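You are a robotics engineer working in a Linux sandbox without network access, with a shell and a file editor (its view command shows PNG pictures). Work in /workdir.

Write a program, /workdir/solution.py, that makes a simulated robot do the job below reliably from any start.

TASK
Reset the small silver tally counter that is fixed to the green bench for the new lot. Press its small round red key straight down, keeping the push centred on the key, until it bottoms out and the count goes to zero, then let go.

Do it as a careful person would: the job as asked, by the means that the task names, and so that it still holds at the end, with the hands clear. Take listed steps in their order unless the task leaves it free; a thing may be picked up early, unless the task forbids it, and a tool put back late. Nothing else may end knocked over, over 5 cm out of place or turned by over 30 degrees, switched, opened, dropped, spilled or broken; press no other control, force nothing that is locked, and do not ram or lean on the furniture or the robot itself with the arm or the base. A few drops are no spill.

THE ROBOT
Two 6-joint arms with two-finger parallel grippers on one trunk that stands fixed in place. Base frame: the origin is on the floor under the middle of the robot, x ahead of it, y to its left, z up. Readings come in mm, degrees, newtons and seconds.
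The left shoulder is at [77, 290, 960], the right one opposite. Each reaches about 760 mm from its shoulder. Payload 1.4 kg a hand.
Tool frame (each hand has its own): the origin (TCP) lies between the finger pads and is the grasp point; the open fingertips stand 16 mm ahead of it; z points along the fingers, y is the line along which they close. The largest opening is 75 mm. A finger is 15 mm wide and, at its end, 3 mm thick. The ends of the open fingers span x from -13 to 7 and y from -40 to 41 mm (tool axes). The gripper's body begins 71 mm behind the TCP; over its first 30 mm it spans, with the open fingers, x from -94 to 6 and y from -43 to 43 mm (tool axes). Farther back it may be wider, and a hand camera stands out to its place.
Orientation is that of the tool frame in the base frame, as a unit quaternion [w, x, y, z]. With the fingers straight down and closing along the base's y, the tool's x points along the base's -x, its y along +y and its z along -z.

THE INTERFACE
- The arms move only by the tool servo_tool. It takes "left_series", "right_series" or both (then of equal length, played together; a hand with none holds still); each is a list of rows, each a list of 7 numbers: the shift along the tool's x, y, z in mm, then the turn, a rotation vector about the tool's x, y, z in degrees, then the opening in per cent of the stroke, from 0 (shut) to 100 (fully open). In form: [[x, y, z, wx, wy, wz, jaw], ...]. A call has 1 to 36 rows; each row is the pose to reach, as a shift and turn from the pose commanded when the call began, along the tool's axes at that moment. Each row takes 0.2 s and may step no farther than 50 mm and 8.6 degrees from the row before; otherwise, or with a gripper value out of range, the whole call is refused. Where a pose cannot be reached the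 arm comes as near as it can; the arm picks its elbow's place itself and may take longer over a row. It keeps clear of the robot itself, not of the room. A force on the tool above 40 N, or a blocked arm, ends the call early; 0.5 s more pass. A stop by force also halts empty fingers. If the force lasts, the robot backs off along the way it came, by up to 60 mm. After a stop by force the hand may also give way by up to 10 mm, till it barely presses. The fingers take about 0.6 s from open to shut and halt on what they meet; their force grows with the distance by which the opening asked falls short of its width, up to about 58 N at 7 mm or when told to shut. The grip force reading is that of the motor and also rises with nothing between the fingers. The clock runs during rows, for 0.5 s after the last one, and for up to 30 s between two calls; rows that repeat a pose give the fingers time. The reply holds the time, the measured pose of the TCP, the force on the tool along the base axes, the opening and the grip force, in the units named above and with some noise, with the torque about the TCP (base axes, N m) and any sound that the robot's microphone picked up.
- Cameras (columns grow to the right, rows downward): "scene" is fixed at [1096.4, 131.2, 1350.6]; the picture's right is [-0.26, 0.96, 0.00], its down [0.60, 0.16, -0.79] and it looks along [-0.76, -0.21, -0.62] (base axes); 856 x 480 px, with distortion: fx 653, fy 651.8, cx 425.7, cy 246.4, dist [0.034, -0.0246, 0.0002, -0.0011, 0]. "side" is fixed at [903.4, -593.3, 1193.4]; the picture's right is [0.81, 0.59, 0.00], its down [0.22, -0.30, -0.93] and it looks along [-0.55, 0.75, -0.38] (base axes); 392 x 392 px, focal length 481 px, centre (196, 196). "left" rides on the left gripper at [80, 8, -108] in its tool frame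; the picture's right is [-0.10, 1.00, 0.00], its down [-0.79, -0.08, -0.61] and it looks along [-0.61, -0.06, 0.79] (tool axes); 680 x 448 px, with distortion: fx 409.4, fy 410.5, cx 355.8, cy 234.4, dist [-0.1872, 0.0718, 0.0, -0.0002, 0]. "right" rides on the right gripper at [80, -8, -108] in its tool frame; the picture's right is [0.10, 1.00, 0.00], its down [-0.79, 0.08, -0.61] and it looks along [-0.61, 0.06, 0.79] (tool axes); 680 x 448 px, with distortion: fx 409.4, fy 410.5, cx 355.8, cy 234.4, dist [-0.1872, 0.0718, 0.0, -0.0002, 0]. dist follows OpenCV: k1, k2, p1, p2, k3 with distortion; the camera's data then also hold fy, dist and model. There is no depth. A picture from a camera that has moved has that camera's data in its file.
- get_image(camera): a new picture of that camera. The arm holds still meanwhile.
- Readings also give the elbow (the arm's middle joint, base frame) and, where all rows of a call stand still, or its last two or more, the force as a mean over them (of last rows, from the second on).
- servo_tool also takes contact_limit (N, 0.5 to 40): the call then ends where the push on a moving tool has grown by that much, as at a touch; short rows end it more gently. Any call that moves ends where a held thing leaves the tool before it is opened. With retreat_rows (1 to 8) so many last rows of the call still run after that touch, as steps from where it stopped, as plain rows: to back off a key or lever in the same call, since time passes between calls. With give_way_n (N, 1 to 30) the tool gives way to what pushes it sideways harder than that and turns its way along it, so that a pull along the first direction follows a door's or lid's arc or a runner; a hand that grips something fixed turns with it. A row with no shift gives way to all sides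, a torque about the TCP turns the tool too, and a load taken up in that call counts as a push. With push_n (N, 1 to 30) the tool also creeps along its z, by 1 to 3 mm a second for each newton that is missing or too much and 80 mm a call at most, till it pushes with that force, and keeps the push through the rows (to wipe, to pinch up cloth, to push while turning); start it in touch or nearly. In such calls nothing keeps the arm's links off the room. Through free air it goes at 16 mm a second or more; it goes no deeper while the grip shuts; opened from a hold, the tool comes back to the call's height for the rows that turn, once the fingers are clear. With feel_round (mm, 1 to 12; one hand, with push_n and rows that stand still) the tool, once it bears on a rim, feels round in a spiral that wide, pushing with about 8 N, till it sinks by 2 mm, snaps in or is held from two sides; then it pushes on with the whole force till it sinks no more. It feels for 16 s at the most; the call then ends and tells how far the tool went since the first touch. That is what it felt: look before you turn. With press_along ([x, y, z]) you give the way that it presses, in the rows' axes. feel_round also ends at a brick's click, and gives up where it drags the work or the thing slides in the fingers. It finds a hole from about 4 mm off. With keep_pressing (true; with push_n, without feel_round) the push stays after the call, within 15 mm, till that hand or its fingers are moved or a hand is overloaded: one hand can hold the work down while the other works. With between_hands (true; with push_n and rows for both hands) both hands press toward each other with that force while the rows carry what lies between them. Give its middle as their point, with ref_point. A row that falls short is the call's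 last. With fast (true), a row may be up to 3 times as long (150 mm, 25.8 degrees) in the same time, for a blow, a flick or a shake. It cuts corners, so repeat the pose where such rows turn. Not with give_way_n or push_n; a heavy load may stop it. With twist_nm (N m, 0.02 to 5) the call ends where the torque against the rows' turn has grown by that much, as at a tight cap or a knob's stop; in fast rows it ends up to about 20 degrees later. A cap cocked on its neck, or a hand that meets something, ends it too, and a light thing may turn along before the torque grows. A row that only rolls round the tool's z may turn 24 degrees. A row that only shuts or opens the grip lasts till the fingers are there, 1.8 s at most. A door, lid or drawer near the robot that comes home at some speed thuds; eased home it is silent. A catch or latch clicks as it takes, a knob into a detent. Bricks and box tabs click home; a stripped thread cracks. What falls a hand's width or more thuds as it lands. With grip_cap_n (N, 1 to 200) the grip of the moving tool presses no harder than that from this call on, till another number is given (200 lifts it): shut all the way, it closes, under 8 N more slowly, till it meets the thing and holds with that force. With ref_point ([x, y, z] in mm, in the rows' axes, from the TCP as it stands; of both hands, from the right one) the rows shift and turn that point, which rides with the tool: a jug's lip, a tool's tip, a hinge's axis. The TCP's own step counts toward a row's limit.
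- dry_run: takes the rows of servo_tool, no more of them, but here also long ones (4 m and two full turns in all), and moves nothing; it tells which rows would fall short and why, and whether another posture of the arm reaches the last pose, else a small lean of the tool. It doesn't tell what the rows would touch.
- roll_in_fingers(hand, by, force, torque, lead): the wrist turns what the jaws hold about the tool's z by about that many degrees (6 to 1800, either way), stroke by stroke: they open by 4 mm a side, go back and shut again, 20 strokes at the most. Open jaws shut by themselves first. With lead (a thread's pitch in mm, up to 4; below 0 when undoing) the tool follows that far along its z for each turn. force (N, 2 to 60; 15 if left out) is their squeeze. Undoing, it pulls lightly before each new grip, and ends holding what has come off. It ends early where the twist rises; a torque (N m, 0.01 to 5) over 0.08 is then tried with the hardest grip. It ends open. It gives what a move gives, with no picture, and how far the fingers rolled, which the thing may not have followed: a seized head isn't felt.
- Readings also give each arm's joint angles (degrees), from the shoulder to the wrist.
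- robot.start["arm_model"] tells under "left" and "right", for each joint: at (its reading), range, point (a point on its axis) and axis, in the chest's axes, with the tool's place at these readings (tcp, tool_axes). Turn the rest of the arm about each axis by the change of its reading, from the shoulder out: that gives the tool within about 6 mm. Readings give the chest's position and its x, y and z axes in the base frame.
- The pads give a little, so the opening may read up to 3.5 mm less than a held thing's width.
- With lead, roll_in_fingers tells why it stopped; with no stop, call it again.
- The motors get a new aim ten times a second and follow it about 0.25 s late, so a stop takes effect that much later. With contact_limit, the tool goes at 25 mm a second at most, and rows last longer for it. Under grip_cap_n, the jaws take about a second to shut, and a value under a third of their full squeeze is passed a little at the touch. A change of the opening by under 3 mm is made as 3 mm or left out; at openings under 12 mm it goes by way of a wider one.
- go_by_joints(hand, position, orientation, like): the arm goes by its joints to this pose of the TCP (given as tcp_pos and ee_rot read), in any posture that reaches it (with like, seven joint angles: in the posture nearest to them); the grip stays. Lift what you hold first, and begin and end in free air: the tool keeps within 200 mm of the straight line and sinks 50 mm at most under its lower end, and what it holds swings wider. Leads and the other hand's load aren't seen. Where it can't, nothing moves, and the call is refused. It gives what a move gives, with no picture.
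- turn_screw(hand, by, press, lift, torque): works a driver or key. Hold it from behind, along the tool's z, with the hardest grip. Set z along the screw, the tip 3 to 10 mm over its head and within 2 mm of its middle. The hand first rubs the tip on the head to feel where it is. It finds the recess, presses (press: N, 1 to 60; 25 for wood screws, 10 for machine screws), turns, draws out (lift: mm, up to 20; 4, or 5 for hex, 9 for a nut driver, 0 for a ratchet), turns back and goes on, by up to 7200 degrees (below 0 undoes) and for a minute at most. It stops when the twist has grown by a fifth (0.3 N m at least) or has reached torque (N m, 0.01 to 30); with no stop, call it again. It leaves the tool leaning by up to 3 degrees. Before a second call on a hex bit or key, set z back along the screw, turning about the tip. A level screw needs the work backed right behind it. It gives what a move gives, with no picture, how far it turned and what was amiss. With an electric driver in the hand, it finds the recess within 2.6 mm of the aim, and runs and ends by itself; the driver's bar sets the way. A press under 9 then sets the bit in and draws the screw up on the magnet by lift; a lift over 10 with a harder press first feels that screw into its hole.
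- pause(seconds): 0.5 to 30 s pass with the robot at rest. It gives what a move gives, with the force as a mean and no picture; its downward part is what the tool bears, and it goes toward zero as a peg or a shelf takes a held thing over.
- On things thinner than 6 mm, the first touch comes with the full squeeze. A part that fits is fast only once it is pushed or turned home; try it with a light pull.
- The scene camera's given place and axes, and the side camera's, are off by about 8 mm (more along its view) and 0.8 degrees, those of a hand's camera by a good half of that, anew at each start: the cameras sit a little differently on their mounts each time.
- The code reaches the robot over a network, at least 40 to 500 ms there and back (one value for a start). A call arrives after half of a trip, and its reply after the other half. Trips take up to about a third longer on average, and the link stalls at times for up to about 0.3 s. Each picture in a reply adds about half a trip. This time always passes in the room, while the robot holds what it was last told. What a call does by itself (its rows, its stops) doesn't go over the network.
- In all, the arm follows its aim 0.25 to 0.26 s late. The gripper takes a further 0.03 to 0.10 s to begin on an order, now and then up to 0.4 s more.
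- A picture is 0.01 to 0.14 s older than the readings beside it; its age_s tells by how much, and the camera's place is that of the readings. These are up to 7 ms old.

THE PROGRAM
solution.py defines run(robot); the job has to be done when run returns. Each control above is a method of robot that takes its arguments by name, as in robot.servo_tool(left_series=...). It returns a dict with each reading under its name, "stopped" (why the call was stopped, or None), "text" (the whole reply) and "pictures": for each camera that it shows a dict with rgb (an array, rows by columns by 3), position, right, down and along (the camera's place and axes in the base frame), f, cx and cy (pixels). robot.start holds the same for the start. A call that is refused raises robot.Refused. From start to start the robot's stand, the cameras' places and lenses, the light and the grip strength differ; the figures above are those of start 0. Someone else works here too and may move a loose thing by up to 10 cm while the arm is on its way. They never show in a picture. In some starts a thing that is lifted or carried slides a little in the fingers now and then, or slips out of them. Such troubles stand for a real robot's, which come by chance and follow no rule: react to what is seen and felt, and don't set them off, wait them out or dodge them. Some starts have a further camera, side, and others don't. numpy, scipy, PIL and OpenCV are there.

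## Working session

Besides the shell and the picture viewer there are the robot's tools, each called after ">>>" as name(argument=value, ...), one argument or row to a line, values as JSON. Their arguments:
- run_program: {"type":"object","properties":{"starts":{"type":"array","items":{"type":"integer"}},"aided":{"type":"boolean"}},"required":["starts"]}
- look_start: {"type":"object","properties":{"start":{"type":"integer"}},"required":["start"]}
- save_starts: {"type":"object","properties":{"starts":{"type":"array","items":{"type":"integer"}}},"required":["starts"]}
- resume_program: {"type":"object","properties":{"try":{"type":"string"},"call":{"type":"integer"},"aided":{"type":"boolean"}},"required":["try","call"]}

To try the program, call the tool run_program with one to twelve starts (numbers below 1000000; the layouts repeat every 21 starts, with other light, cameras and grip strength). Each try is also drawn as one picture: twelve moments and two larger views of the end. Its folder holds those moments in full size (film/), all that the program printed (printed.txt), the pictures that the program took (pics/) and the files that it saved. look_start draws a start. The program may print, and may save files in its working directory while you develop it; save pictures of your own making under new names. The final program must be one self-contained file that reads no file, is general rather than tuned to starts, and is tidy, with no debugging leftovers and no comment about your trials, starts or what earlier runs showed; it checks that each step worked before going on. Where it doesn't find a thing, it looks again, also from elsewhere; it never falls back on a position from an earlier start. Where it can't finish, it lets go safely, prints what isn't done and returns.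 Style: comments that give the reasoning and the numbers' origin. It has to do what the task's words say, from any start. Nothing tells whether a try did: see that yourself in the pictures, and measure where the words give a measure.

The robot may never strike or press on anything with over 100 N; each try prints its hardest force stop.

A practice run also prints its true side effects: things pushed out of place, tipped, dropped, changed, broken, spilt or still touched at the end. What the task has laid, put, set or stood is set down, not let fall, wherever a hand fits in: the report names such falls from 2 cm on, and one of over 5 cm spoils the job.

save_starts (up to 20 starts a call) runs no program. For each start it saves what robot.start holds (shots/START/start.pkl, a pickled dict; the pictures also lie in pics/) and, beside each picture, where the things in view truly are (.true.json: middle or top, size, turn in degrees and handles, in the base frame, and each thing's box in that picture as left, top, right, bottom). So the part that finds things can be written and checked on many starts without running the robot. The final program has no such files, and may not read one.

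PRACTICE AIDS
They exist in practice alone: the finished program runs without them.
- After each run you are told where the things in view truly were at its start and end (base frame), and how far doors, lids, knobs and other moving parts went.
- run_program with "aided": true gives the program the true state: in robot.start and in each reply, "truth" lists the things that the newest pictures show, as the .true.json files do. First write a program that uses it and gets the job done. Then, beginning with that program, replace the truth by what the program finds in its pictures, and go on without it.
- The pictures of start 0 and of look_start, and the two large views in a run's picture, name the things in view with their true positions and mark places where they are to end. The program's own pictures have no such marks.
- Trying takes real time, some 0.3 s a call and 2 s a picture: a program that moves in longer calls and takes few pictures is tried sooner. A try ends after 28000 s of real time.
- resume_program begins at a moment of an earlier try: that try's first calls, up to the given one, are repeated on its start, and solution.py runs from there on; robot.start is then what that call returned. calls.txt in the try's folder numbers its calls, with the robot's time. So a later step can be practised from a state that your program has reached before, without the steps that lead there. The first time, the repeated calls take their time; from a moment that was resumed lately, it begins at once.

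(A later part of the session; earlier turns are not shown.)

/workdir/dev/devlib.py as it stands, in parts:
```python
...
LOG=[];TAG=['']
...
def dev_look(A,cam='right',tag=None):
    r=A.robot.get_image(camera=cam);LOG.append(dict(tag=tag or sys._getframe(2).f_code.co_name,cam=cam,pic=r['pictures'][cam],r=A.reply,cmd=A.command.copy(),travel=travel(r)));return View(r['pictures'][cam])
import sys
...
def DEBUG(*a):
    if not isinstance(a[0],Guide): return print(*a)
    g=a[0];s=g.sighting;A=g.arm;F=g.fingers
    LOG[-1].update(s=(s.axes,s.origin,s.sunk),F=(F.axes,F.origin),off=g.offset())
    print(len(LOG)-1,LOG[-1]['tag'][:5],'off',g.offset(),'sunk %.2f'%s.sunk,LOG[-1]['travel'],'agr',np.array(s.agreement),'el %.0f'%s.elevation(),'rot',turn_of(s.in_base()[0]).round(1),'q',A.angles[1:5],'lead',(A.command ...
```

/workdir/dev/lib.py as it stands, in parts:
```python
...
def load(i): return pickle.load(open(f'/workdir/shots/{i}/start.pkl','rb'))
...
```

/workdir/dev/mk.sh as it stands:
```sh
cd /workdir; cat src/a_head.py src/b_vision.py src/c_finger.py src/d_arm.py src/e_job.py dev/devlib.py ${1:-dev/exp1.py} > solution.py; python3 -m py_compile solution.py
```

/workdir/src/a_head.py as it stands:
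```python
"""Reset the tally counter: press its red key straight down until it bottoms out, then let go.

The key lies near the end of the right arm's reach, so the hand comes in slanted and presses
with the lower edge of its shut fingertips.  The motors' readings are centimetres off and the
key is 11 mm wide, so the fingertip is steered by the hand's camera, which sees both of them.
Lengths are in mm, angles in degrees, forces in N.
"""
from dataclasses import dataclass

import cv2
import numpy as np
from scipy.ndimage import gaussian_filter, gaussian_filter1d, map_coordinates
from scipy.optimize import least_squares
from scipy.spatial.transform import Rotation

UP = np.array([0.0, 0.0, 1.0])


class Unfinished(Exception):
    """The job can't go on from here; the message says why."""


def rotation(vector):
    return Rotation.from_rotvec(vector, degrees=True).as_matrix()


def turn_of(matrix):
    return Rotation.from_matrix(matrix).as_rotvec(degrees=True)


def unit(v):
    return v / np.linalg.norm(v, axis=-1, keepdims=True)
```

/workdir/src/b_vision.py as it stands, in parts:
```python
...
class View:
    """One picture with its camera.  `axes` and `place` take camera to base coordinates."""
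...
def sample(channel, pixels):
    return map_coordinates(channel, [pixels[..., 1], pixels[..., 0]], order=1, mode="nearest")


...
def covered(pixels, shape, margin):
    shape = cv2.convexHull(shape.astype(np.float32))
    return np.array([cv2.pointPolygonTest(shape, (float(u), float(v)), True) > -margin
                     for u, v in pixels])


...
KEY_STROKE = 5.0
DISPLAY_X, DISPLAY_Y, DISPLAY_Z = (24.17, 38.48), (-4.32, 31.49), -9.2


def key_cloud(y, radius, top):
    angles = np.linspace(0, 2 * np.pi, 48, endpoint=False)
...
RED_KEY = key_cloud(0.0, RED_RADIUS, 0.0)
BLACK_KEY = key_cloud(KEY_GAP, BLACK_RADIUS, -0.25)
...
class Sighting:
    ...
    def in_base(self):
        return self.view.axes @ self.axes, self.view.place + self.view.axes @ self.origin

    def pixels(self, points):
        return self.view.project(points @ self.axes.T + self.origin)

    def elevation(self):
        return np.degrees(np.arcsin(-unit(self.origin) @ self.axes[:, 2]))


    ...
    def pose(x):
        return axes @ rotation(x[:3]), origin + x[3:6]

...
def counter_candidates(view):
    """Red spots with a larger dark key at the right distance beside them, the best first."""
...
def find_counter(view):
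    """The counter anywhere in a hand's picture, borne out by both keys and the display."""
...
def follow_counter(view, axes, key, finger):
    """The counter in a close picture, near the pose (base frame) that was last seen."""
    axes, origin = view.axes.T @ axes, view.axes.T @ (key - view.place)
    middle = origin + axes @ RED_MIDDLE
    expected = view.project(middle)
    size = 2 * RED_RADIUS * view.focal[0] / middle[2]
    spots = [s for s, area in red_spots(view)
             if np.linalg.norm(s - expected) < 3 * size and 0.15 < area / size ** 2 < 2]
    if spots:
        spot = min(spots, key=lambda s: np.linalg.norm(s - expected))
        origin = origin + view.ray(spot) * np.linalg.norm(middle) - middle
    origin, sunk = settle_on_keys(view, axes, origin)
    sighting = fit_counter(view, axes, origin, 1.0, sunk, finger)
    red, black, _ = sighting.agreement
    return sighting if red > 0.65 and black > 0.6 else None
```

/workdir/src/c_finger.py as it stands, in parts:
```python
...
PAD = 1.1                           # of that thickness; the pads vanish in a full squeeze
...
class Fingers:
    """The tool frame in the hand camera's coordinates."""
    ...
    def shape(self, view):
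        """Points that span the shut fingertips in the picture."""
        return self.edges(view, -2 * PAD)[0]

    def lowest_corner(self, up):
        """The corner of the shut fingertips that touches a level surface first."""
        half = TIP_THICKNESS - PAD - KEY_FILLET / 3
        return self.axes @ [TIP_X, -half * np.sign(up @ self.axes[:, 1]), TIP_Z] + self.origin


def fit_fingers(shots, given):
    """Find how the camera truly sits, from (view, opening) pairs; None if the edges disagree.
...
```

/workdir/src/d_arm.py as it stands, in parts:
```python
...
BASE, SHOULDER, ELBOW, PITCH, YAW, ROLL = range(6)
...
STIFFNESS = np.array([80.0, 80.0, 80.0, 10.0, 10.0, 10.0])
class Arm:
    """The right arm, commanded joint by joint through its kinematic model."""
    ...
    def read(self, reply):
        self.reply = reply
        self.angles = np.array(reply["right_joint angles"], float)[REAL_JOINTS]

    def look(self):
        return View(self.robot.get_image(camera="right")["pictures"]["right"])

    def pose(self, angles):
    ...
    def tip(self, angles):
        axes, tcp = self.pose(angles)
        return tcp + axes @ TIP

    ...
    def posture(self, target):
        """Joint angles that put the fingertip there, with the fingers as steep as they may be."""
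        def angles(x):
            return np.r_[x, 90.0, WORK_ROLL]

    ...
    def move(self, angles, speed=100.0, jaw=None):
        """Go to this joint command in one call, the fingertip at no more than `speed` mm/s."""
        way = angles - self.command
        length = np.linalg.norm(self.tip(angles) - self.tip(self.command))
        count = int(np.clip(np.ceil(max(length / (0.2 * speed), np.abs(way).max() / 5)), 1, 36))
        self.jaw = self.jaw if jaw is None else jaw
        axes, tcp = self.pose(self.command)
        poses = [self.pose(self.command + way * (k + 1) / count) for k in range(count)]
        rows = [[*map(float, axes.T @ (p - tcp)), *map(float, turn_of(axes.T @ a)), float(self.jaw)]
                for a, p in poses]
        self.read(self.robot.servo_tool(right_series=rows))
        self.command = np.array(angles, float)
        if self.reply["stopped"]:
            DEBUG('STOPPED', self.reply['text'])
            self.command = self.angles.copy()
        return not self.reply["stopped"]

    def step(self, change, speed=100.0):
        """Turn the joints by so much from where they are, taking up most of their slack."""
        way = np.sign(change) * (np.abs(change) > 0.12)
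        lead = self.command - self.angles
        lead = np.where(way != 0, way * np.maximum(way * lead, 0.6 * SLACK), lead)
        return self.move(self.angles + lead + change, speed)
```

```bash
cd /workdir && cut -c1-260 runs/010_start2/printed.txt | tail -50; ls runs/010_start2 runs/010_start2/film; cat shots/1/pics/000_scene.true.json | head -60
```

```text
75.0
22.1
0.0
fingers [ 5.1  -0.67 -9.05 -0.26 -0.32  0.3   0.17  0.15] 0.9313725490196079
look off [-152.2   -67.2   141.21] sunk 0.00 [-0.0, -0.0] agr [0.97 1.   0.98] el 39 key [703.79 -13.66 857.25] rot [ 3.54 -6.1  -1.26] q [43.4 44.7 61.9 89.9] lead [ 0.6 -0.7  0.1  0.1] [-1.7, -0.5, -1.1]
coarse off [-66.19 -29.31  93.04] sunk -0.00 [-0.0, -0.0] agr [1. 1. 1.] el 39 key [698.56 -13.79 858.05] rot [ 3.53 -6.19 -1.09] q [49.6 49.5 38.4 89.9] lead [ 1.13 -0.95  0.31  0.1 ] [-5.2, -2.8, 0.3]
coarse off [-36.7  -18.76  54.85] sunk 0.00 [-0.0, -0.0] agr [1. 1. 1.] el 35 key [697.11 -11.35 858.85] rot [ 3.73 -6.47 -0.68] q [59.2 40.7 35.1 89.9] lead [ 0.85 -0.7  -0.15  0.1 ] [-13.1, -4.8, -1.7]
coarse off [ 1.21 -5.4  37.15] sunk 0.00 [-0.0, -0.0] agr [0.96 1.   1.  ] el 31 key [691.97  -9.47 857.83] rot [ 4.   -6.51 -0.3 ] q [63.4 41.1 22.1 90. ] lead [ 1.51 -1.1   0.15  0.  ] [0.0, 0.0, 1.9]
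   err 11.4 z 22.3 step [ 2.23 -3.6  -2.01]
fine off [ 4.7   2.31 21.36] sunk 0.00 [-0.0, -0.0] agr [1.   0.94 0.97] el 26 key [690.37 -11.02 857.9 ] rot [ 4.19 -6.59 -0.21] q [65.6 41.1 18.9 88.2] lead [ 1.09 -1.1   0.02  0.02] [2.5, 1.6, -0.1]
   err 0.3 z 12.8 step [ 0.76 -0.1  -0.04]
fine off [ 5.99  2.76 21.01] sunk -0.01 [-0.0, -0.0] agr [1.   0.94 0.98] el 26 key [690.24 -10.6  857.43] rot [ 4.14 -6.6  -0.23] q [66.  40.6 18.8 88.3] lead [ 1.3  -0.6   0.04 -0.12] [0.0, 0.1, 1.4]
   err 1.2 z 12.6 step [ 0.62  0.42 -0.04]
fine off [ 3.24  1.82 10.7 ] sunk -0.01 [-0.0, -0.0] agr [0.98 0.91 1.  ] el 23 key [689.79 -10.69 857.49] rot [ 4.14 -6.6  -0.2 ] q [67.  40.3 19.4 88.3] lead [ 0.8  -0.3   0.04 -0.15] [-10.4, -4.0, 0.2]
   err 0.8 z 6.4 step [0.3  0.28 0.08]
fine off [1.65 1.28 7.8 ] sunk -0.01 [-0.0, -0.0] agr [1.   0.89 1.  ] el 22 key [690.47 -11.2  857.81] rot [ 4.1  -6.68 -0.23] q [67.5 39.4 20.3 88.2] lead [ 0.54  0.6  -0.37  0.01] [-2.3, -0.4, 0.3]
   err 0.4 z 3.8 step [ 0.35 -0.04  0.13]
fine off [1.28 1.15 6.11] sunk -0.02 [-0.0, -0.0] agr [1.   0.92 1.  ] el 22 key [690.38 -11.73 857.45] rot [ 4.14 -6.69 -0.31] q [67.5 39.7 20.1 88.3] lead [ 0.88  0.3  -0.2   0.18] [5.6, 1.1, 1.2]
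   err 0.5 z 2.1 step [ 0.34 -0.01  0.14]
fine off [0.75 0.24 2.28] sunk 0.00 [-0.0, -0.0] agr [1.   0.94 1.  ] el 20 key [689.99 -12.08 857.39] rot [ 3.93 -6.64 -0.44] q [67.6 40.3 19.7 88.5] lead [ 1.06 -0.3   0.19  0.1 ] [-11.5, -3.8, 0.6]
   err 0.2 z -1.0 step [ 0.28  0.04 -0.03]
fine off [0.96 0.31 1.93] sunk 0.07 [-0.0, -0.0] agr [1.   0.93 1.  ] el 20 key [689.98 -12.16 857.3 ] rot [ 3.99 -6.65 -0.35] q [67.6 40.4 19.6 88.5] lead [ 1.28 -0.4   0.32  0.07] [-0.5, 0.0, 0.8]
   err 0.5 z -1.0 step [ 0.22  0.15 -0.03]
fine off [1.1  0.38 1.77] sunk 0.05 [-0.0, -0.0] agr [1.   0.95 1.  ] el 20 key [689.73 -11.49 856.94] rot [ 3.92 -6.65 -0.44] q [67.7 40.4 19.4 88.5] lead [ 1.36 -0.4   0.64  0.05] [-5.5, -3.0, 2.3]
   err 0.7 z -1.0 step [ 0.19  0.23 -0.03]
fine off [1.42 0.5  1.71] sunk 0.03 [-0.0, -0.0] agr [1.   0.93 1.  ] el 20 key [689.78 -11.71 856.98] rot [ 3.98 -6.64 -0.3 ] q [68.  39.8 19.8 88.5] lead [1.21 0.2  0.43 0.02] [-8.1, -4.1, 0.7]
   err 1.0 z -0.8 step [ 0.13  0.36 -0.03]
fine off [1.51 0.53 1.27] sunk 0.42 [0.4, -0.0] agr [1.   0.94 1.  ] el 20 key [689.54 -10.62 856.99] rot [ 3.99 -6.68 -0.25] q [68.5 38.8 20.5 88.5] lead [0.81 1.2  0.01 0.  ] [-11.0, -5.4, 1.1]
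   err 1.2 z 0.1 step [-0.    0.43 -0.03]
fine off [ 1.26  0.51 -1.95] sunk 3.51 [3.4, -0.0] agr [0.98 0.94 1.  ] el 19 key [689.53 -11.39 857.17] rot [ 3.84 -6.7  -0.27] q [68.4 39.6 19.6 88.5] lead [ 0.91  0.4   1.55 -0.02] [8.5, 3.4, 2.7]
   err 1.9 z 2.9 step [-0.59  0.7   0.02]
fine off [0.24 0.11 1.83] sunk 0.09 [-0.0, -0.0] agr [1.   0.93 1.  ] el 20 key [690.37 -11.54 858.7 ] rot [ 3.88 -6.77 -0.41] q [68.2 38.7 21.1 88.4] lead [-0.87  1.3   0.61  0.1 ] [6.0, 2.4, -0.5]
   err 0.3 z -1.0 step [ 0.27 -0.09 -0.01]
fine off [-0.24 -0.05  0.92] sunk 0.89 [0.8, -0.0] agr [0.99 0.93 1.  ] el 20 key [689.94 -10.8  857.25] rot [ 3.86 -6.68 -0.41] q [68.3 39.  20.9 88.5] lead [ 0.71  1.    0.73 -0.01] [4.5, 1.1, 2.6]
press off [-0.35 -0.03 -2.2 ] sunk 3.81 [3.7, -0.0] agr [1.   0.94 1.  ] el 19 key [689.55 -11.78 856.86] rot [ 3.86 -6.63 -0.3 ] q [68.3 39.7 20.2 88.5] lead [1.19 0.59 2.31 0.13] [6.4, 2.6, 3.8]
press off [-0.24 -0.01 -2.85] sunk 4.42 [4.3, -0.0] agr [1.  0.9 1. ] el 19 key [689.05 -11.15 856.09] rot [ 3.82 -6.57 -0.33] q [68.3 39.9 20.  88.5] lead [1.66 0.67 3.39 0.26] [6.6, 1.3, 3.9]
press off [-0.33 -0.03 -2.49] sunk 4.13 [4.0, -0.0] agr [1.   0.92 1.  ] el 19 key [689.26 -11.54 855.7 ] rot [ 3.76 -6.54 -0.41] q [68.4 39.8 20.1 88.5] lead [2.03 1.06 4.18 0.4 ] [5.9, 1.9, 4.4]
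press off [-0.26 -0.03 -3.55] sunk 5.08 [5.0, -0.0] agr [1.   0.87 1.  ] el 18 key [688.86 -11.04 854.97] rot [ 3.74 -6.48 -0.33] q [68.9 39.1 20.6 88.6] lead [2.   2.05 4.56 0.43] [-8.1, -3.3, 5.5]
press off [-0.47 -0.06 -3.59] sunk 5.06 [5.0, -0.0] agr [1.   0.86 1.  ] el 18 key [689.36 -11.66 854.34] rot [ 3.74 -6.4  -0.31] q [68.9 39.2 20.5 88.6] lead [2.47 2.24 5.54 0.57] [7.1, 2.5, 7.9]
press off [-0.27 -0.   -3.68] sunk 5.05 [5.0, -0.0] agr [0.98 0.87 1.  ] el 18 key [688.57 -11.58 853.67] rot [ 3.71 -6.32 -0.25] q [68.6 39.7 20.2 88.7] lead [3.24 2.02 6.72 0.6 ] [9.4, 3.8, 8.5]
runs/010_start2:
calls.txt
film
film.png
log.pkl
pics
printed.txt
solution.py

runs/010_start2/film:
00_0s.png
01_6s.png
02_13s.png
03_13s.png
04_19s.png
05_24s.png
06_29s.png
07_34s.png
08_40s.png
09_40s.png
10_45s.png
11_50s.png
{"time_s": 0.0, "things": [{"name": "zero key", "centre": [737.0, -34.0, 824.0], "moves": "slides", "axis": [0.0, 0.0, -1.0], "now": -0.0, "shut_open": [0.0, 5.0], "box": [540, 414, 553, 429]}]}
```

View /workdir/start0/pics/000_scene.png

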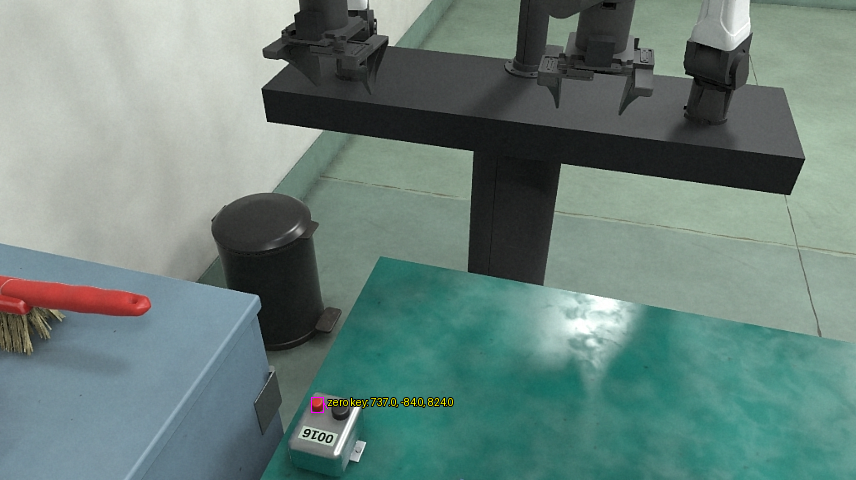

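```bash
cd /workdir && cat > dev/test_digits.py <<'EOF'
import sys;sys.path.insert(0,'/workdir/dev')
from lib import *
import glob
DIGIT_X,DIGIT_YS=31.4,(25.3,17.5,9.7,1.9)
def scores(s):
    x,y=(g.ravel() for g in np.meshgrid(np.arange(-4.8,4.9,.4),np.arange(-3.6,3.7,.4)))
    radius=((np.abs(x)/3.65)**2.5+(np.abs(y)/2.25)**2.5)**.4
    ring=np.exp(-.5*((radius-1)/.3)**2)
    out=[]
    for cy in DIGIT_YS:
        best=-1
        for dx in (-.6,-.3,0,.3,.6):
          for dy in (-.4,-.2,0,.2,.4):
            px=s.pixels(np.c_[DIGIT_X+x+dx,cy+y+dy,np.full(len(x),DISPLAY_Z)])
            if dx==-.6 and dy==-.4:
                free=~covered(px,s.pixels(BLACK_KEY),2)&~covered(px,s.pixels(RED_KEY),2)
            ink=-sample(s.view.rgb[...,1],px)
            best=max(best,np.corrcoef(ink[free],ring[free])[0,1])
        out.append(best)
    return np.array(out),free.mean()
for f in sorted(glob.glob('runs/012*/log.pkl')):
    L=pickle.load(open(f,'rb'))
    print(f,[[tuple(r.in_base()[1].round()) for r in counter_candidates(View(e['pic']))] for e in L[2:3]])
    for e in L:
        if e['tag']=='hover':
            s=find_counter(View(e['pic']));print('   ',*scores(s),'%.0f'%s.elevation())
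for f in ('010_start2','011_start1','011_start2'):
    L=[e for e in pickle.load(open(f'runs/{f}/log.pkl','rb')) if e['cam']=='right']
    for e in L[3:5]+L[-2:]:
        s=find_counter(View(e['pic']))
        if s: print(f,*scores(s),'%.0f'%s.elevation())
    ld=np.array([e['cmd']-np.array(e['r']['right_joint angles'])[[0,1,3,4,5,6]] for e in L[5:]])
    print([ld[k:k+30].mean(0).round(1)[1:4] for k in range(0,len(ld),30)])
EOF
python3 dev/test_digits.py
```

```text
runs/012_start10/log.pkl [[(np.float64(723.0), np.float64(-39.0), np.float64(807.0))]]
    [0.83 0.82 0.11 0.69] 0.9831578947368421 27
    [0.88 0.86 0.12 0.77] 0.8652631578947368 25
runs/012_start11/log.pkl [[(np.float64(695.0), np.float64(-19.0), np.float64(834.0))]]
    [0.89 0.89 0.18 0.72] 1.0 33
    [0.91 0.91 0.13 0.71] 1.0 33
runs/012_start12/log.pkl [[(np.float64(756.0), np.float64(-82.0), np.float64(834.0))]]
    [0.89 0.9  0.15 0.72] 1.0 34
    [0.9  0.89 0.15 0.75] 1.0 32
runs/012_start13/log.pkl [[(np.float64(764.0), np.float64(-24.0), np.float64(853.0))]]
    [0.9  0.91 0.12 0.75] 1.0 37
    [0.9  0.9  0.17 0.73] 1.0 31
runs/012_start14/log.pkl [[(np.float64(698.0), np.float64(-32.0), np.float64(824.0))]]
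    [0.92 0.9  0.17 0.75] 1.0 32
    [0.9  0.89 0.18 0.74] 1.0 30
runs/012_start15/log.pkl [[(np.float64(794.0), np.float64(-7.0), np.float64(835.0)), (np.float64(968.0), np.float64(346.0), np.float64(992.0))]]
    [0.9  0.9  0.15 0.75] 1.0 32
    [0.89 0.9  0.15 0.78] 1.0 31
runs/012_start3/log.pkl [[(np.float64(759.0), np.float64(-76.0), np.float64(836.0))]]
    [0.92 0.9  0.13 0.77] 1.0 34
    [0.92 0.9  0.15 0.78] 1.0 32
runs/012_start4/log.pkl [[(np.float64(756.0), np.float64(-27.0), np.float64(825.0))]]
    [0.9  0.88 0.14 0.77] 1.0 33
    [0.9  0.88 0.11 0.73] 1.0 29
runs/012_start6/log.pkl [[(np.float64(749.0), np.float64(-66.0), np.float64(836.0))]]
    [0.89 0.87 0.15 0.75] 1.0 33
    [0.9  0.89 0.12 0.77] 1.0 32
runs/012_start7/log.pkl [[(np.float64(759.0), np.float64(-33.0), np.float64(800.0))]]
    [0.86 0.87 0.15 0.75] 1.0 29
    [0.88 0.86 0.09 0.71] 1.0 27
runs/012_start8/log.pkl [[(np.float64(712.0), np.float64(-19.0), np.float64(829.0))]]
    [0.83 0.84 0.15 0.75] 1.0 35
    [0.87 0.87 0.13 0.77] 1.0 34
runs/012_start9/log.pkl [[(np.float64(769.0), np.float64(-67.0), np.float64(814.0))]]
    [0.87 0.87 0.15 0.73] 1.0 32
    [0.88 0.87 0.13 0.75] 1.0 30
010_start2 [0.88 0.89 0.16 0.75] 1.0 39
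010_start2 [0.89 0.9  0.14 0.78] 1.0 35
010_start2 [0.86 0.87 0.85 0.45] 0.5915789473684211 22
010_start2 [0.87 0.85 0.86 0.89] 1.0 32
[array([1. , 0.4, 1.4])]
011_start1 [0.92 0.91 0.15 0.76] 1.0 36
011_start1 [0.9  0.91 0.13 0.74] 1.0 29
[array([0.7, 0.1, 0.6]), array([ 0.9, -0.2,  1.3])]
011_start2 [0.9  0.89 0.14 0.74] 1.0 38
011_start2 [0.9  0.91 0.12 0.76] 1.0 36
011_start2 [0.89 0.88 0.88 0.88] 0.8442105263157895 24
011_start2 [0.89 0.9  0.9  0.91] 1.0 36
[array([0.5, 0. , 0.4]), array([0.3, 0.1, 0.7]), array([ 0.3, -0.2,  0.4]), array([0.4, 0.1, 0.2]), array([ 0.6, -0.3,  0.4]), array([ 0.3, -0.7,  0.6])]
```

```bash
cd /workdir && python3 - <<'EOF'
import re
p='src/b_vision.py';s=open(p).read()
s=s.replace('''DISPLAY_X, DISPLAY_Y, DISPLAY_Z = (24.17, 38.48), (-4.32, 31.49), -9.2
''','''DISPLAY_X, DISPLAY_Y, DISPLAY_Z = (24.17, 38.48), (-4.32, 31.49), -9.2
DIGIT_X, DIGIT_YS = 31.4, (25.3, 17.5, 9.7, 1.9)
ZERO_HALF_SIZE = (3.65, 2.25)
''')
s=s.replace('''    return sighting if red > 0.65 and black > 0.6 else None
''','''    return sighting if red > 0.65 and black > 0.5 else None


def shows_zero(sighting):
    """Whether each of the display's four digits is a plain ring."""
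    x, y = (g.ravel() for g in np.meshgrid(np.arange(-4.8, 4.9, 0.4), np.arange(-3.6, 3.7, 0.4)))
    radius = (np.abs(x / ZERO_HALF_SIZE[0]) ** 2.5 + np.abs(y / ZERO_HALF_SIZE[1]) ** 2.5) ** 0.4
    ring = np.exp(-0.5 * ((radius - 1) / 0.3) ** 2)
    likeness = []
    for middle in DIGIT_YS:
        cell = np.c_[DIGIT_X + x, middle + y, np.full(len(x), DISPLAY_Z)]
        free = ~covered(sighting.pixels(cell), sighting.pixels(BLACK_KEY), 2)
        if free.mean() < 0.75:
            return False
        inks = [sample(sighting.view.dark, sighting.pixels(cell[free] + [dx, dy, 0]))
                for dx in np.linspace(-0.6, 0.6, 5) for dy in np.linspace(-0.4, 0.4, 5)]
        likeness.append(max(np.corrcoef(ink, ring[free])[0, 1] for ink in inks))
    DEBUG('digits', np.array(likeness))
    # A zero correlates by 0.8 to 0.9, as the picture is sharp; a 6 in the same one by 0.1 less.
    return min(likeness) > 0.7 and np.ptp(likeness) < 0.06
''')
open(p,'w').write(s)

p='src/d_arm.py';s=open(p).read()
s=s.replace('''    def look(self):
        return View(self.robot.get_image(camera="right")["pictures"]["right"])
''','''    def look(self, camera="right"):
        return View(self.robot.get_image(camera=camera)["pictures"][camera])
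''')
s=s.replace('''        if self.reply["stopped"]:
            DEBUG('STOPPED', self.reply['text'])
            self.command = self.angles.copy()
        return not self.reply["stopped"]
''','''        if self.reply["stopped"]:
            self.command = self.angles.copy()
            raise Unfinished(f"the arm was stopped ({self.reply['stopped']})")
''')
s=s.replace('''        return self.move(self.angles + lead + change, speed)
''','''        self.move(self.angles + lead + change, speed)

    def let_go(self, height):
        """Slacken all joints, then lift by the shoulder alone.

        A wrist that is still wound up would drag the fingertip across what it has pressed.
        """
        self.move(self.angles)
        self.step(np.eye(6)[SHOULDER] * height / self.levers()[2, SHOULDER])
''')
open(p,'w').write(s)
EOF
cat > src/e_job.py <<'EOF'
# ------------------------------------------------------------------------------------- guide

TOUCH_GAP = 1.2         # fingertip and key touch while their fitted outlines are this far apart
# Places of the fingertip, as (behind the key, above it).  From the first two the camera sees
# the digits over the keys; each of the others about halves the way that is left.
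READING_PLACES = ((110, 100), (95, 115))
APPROACH = ((70, 60), (30, 35), (0, 22))
CENTRED = 1.0           # a fifth of the key's radius, and about what a single move strays
STILL_CENTRED = 2.5     # well inside the key's flat top, whose radius is 4.3
MOST_FORCE = 30.0       # keys take up to 25 N; the arm stops itself at 40


class Guide:
    """Steers the shut fingertip in the counter's frame, with a new picture after each move."""

    def __init__(self, arm, fingers, sighting):
        self.arm, self.fingers, self.sighting = arm, fingers, sighting
        self.axes = sighting.in_base()[0]

    def offset(self):
        """Where the fingertip is, from the middle of the key's top at rest."""
        axes, origin = self.sighting.axes, self.sighting.origin
        return axes.T @ (self.fingers.lowest_corner(axes[:, 2]) - origin) - TOUCH_GAP * UP

    def levers(self):
        return self.sighting.in_base()[0].T @ self.arm.levers()

    def accept(self, sighting):
        self.sighting = sighting
        # The keys alone don't fix the counter's lean; without the display it would drift.
        if sighting.agreement[2] > 0.85 or not any(self.sighting.agreement):
            self.axes = sighting.in_base()[0]
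        DEBUG(self)

    def observe(self):
        for _ in range(3):
            view = self.arm.look()
            key = self.sighting.in_base()[1]
            sighting = follow_counter(view, self.axes, key, self.fingers.shape(view))
            if sighting:
                return self.accept(sighting)
        raise Unfinished("the counter was lost from view")

    def hover(self, behind, above):
        arm = self.arm
        axes, key = self.sighting.in_base()
        ahead = unit(axes.T @ (key - arm.points[BASE]) * [1, 1, 0])
        target = arm.tip(arm.angles) + axes @ (above * UP - behind * ahead - self.offset())
        arm.step(arm.posture(target) - arm.angles)

    def inspect(self, place):
        """Stand back and find the whole counter afresh; False if it isn't to be seen."""
        self.hover(*place)
        sighting = find_counter(self.arm.look())
        if sighting:
            self.axes = sighting.in_base()[0]
            self.accept(sighting)
        return sighting is not None

    def approach(self):
        for place in APPROACH:
            self.hover(*place)
            self.observe()

    def nudge(self, shift):
        """A small move, without base and elbow: their friction and long levers are too coarse."""
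        joints = [SHOULDER, PITCH, YAW]
        change = np.zeros(6)
        change[joints] = np.linalg.solve(self.levers()[:, joints], shift)
        self.arm.step(change, 40)
        self.observe()

    def land(self):
        """Bring the fingertip down on the middle of the key, through a funnel."""
        tolerance = CENTRED
        for _ in range(60):
            offset = self.offset()
            if offset[2] < 0.5:
                if np.linalg.norm(offset[:2]) < tolerance:
                    return
                # Friction holds the tip on the key: it can only be set right in the air.
                self.rise(5)
                tolerance = min(1.25 * tolerance, 2 * CENTRED)
                continue
            # The shoulder sticks and slips, but along a known line: aim that line at the key.
            sink = self.levers()[:, SHOULDER] / self.levers()[2, SHOULDER]
            miss = np.linalg.norm(offset - sink * offset[2])
            funnel = np.clip(5 * (miss - tolerance), -2, 17)
            height = max(funnel, offset[2] - max(4, 0.4 * offset[2]))
            self.nudge(0.8 * (sink * height - offset))
        raise Unfinished("the fingertip didn't settle on the middle of the key")

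    def press(self):
        """Push harder and harder, straight down, until the key is seen to go no deeper.

        The joints are springs: a lead of torque / stiffness at each one gives a plain downward
        force at the fingertip, with no part sideways.
        """
        force, bottomed_at = 0.0, None
        while bottomed_at is None or force < bottomed_at + 3:
            if force >= MOST_FORCE:
                raise Unfinished("the key didn't go all the way down")
            more = max(1.5, 0.2 * force)
            torques = -more * np.degrees(self.levers()[2]) / 1000
            self.arm.move(self.arm.command + np.degrees(torques / STIFFNESS))
            force += more
            self.observe()
            if np.linalg.norm(self.offset()[:2]) > STILL_CENTRED:
                raise Unfinished("the fingertip slid from the middle of the key")
            if self.sighting.sunk < KEY_STROKE - 0.4:
                bottomed_at = None
            elif bottomed_at is None:
                bottomed_at = force
        DEBUG('force', force)

    def rise(self, clearance):
        """Let go of the key and lift until the fingertip is seen to be this far above it."""
        for _ in range(4):
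            self.arm.let_go(clearance + 6 - self.offset()[2])
            self.observe()
            if self.offset()[2] > clearance:
                return
        raise Unfinished("the fingertip didn't come clear of the key")

    def confirm(self):
        """Check that the key has come up again and that the count is zero."""
        if self.sighting.sunk > 1:
            raise Unfinished("the key stays down")
        if not any(self.inspect(place) and shows_zero(self.sighting) for place in READING_PLACES):
            raise Unfinished("the display wasn't seen to show zero")


# --------------------------------------------------------------------------------------- job

ATTEMPTS = 4
FREE_SPEED = 200.0      # mm/s, high above the bench
# Bearings from the right shoulder that span the bench without coming near the left hand.
SWEEP = (20.0, 5.0, 35.0)


def lookout(bearing):
    """The fingertip stays as high as at rest, half a metre out, and the camera looks ahead."""
    return np.array([np.clip(bearing, min(SWEEP), max(SWEEP)), 44.0, 44.0, 62.0, 90.0, 0.0])


def bearings(arm):
    """Where to look: first where a fixed camera sees such a pair of keys, then everywhere."""
    for camera in ("scene", "side"):
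        if camera in arm.robot.start["pictures"]:
            for rough in counter_candidates(arm.look(camera))[:1]:
                yield arm.bearing(rough.in_base()[1])
    yield from SWEEP


def measure_fingers(arm):
    """Shut the fingers in three steps before the camera, to find the fingertip in its frame."""
    shots = []
    for jaw in (100.0, 30.0, 0.0):
        arm.move(arm.command, jaw=jaw)
        arm.move(arm.command)                       # a still call lets the fingers settle
        shots.append((arm.look(), arm.reply["right_grip_width"] if jaw else -2 * PAD))
    view = shots[0][0]
    axes, tcp = arm.pose(arm.angles)
    return fit_fingers(shots, Fingers(view.axes.T @ axes, view.axes.T @ (tcp - view.place)))


def search(arm):
    """A guide to the counter, once the hand's camera has seen both keys and the display."""
    fingers = None
    for bearing in bearings(arm):
        arm.move(lookout(bearing), FREE_SPEED)
        fingers = fingers or measure_fingers(arm)
        if fingers is None:
            continue
        for rough in counter_candidates(arm.look())[:1]:
            guide = Guide(arm, fingers, rough)
            # From the lookout the bench is about 150 mm down; anything far lower isn't on it.
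            if guide.offset()[2] < 250 and any(map(guide.inspect, READING_PLACES)):
                return guide
    raise Unfinished("the counter wasn't found" if fingers else "the fingertips weren't made out")


def attempt(arm):
    guide = search(arm)
    guide.approach()
    guide.land()
    guide.press()
    guide.rise(15)
    guide.confirm()


def withdraw(arm):
    """Straight up, away from whatever is under the fingertip, and only then back."""
    arm.let_go(40)
    arm.move(lookout(arm.angles[BASE]), FREE_SPEED)


def run(robot):
    arm = Arm(robot)
    for _ in range(ATTEMPTS):
        try:
            attempt(arm)
            print("The counter is reset: its key bottomed out and came up, and it shows 0000.")
            break
        except (Unfinished, robot.Refused) as reason:
            print(f"This attempt failed: {reason}.")
            withdraw(arm)
    else:
        print("Not done: the counter could not be confirmed to be reset to zero.")
    arm.move(lookout(arm.angles[BASE]), FREE_SPEED)
    arm.move(arm.rest, FREE_SPEED)
EOF
cat > dev/exp3.py <<'EOF'
_run=run
def run(robot):
    try: _run(robot)
    finally: pickle.dump(LOG,open('log.pkl','wb'))
EOF
python3 - <<'EOF'
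p='/workdir/dev/devlib.py';s=open(p).read()
s=s.replace("tag=tag or sys._getframe(2).f_code.co_name","tag=tag or sys._getframe(2).f_code.co_name")
open(p,'w').write(s)
EOF
sh dev/mk.sh dev/exp3.py
```

```text
(no output)
```

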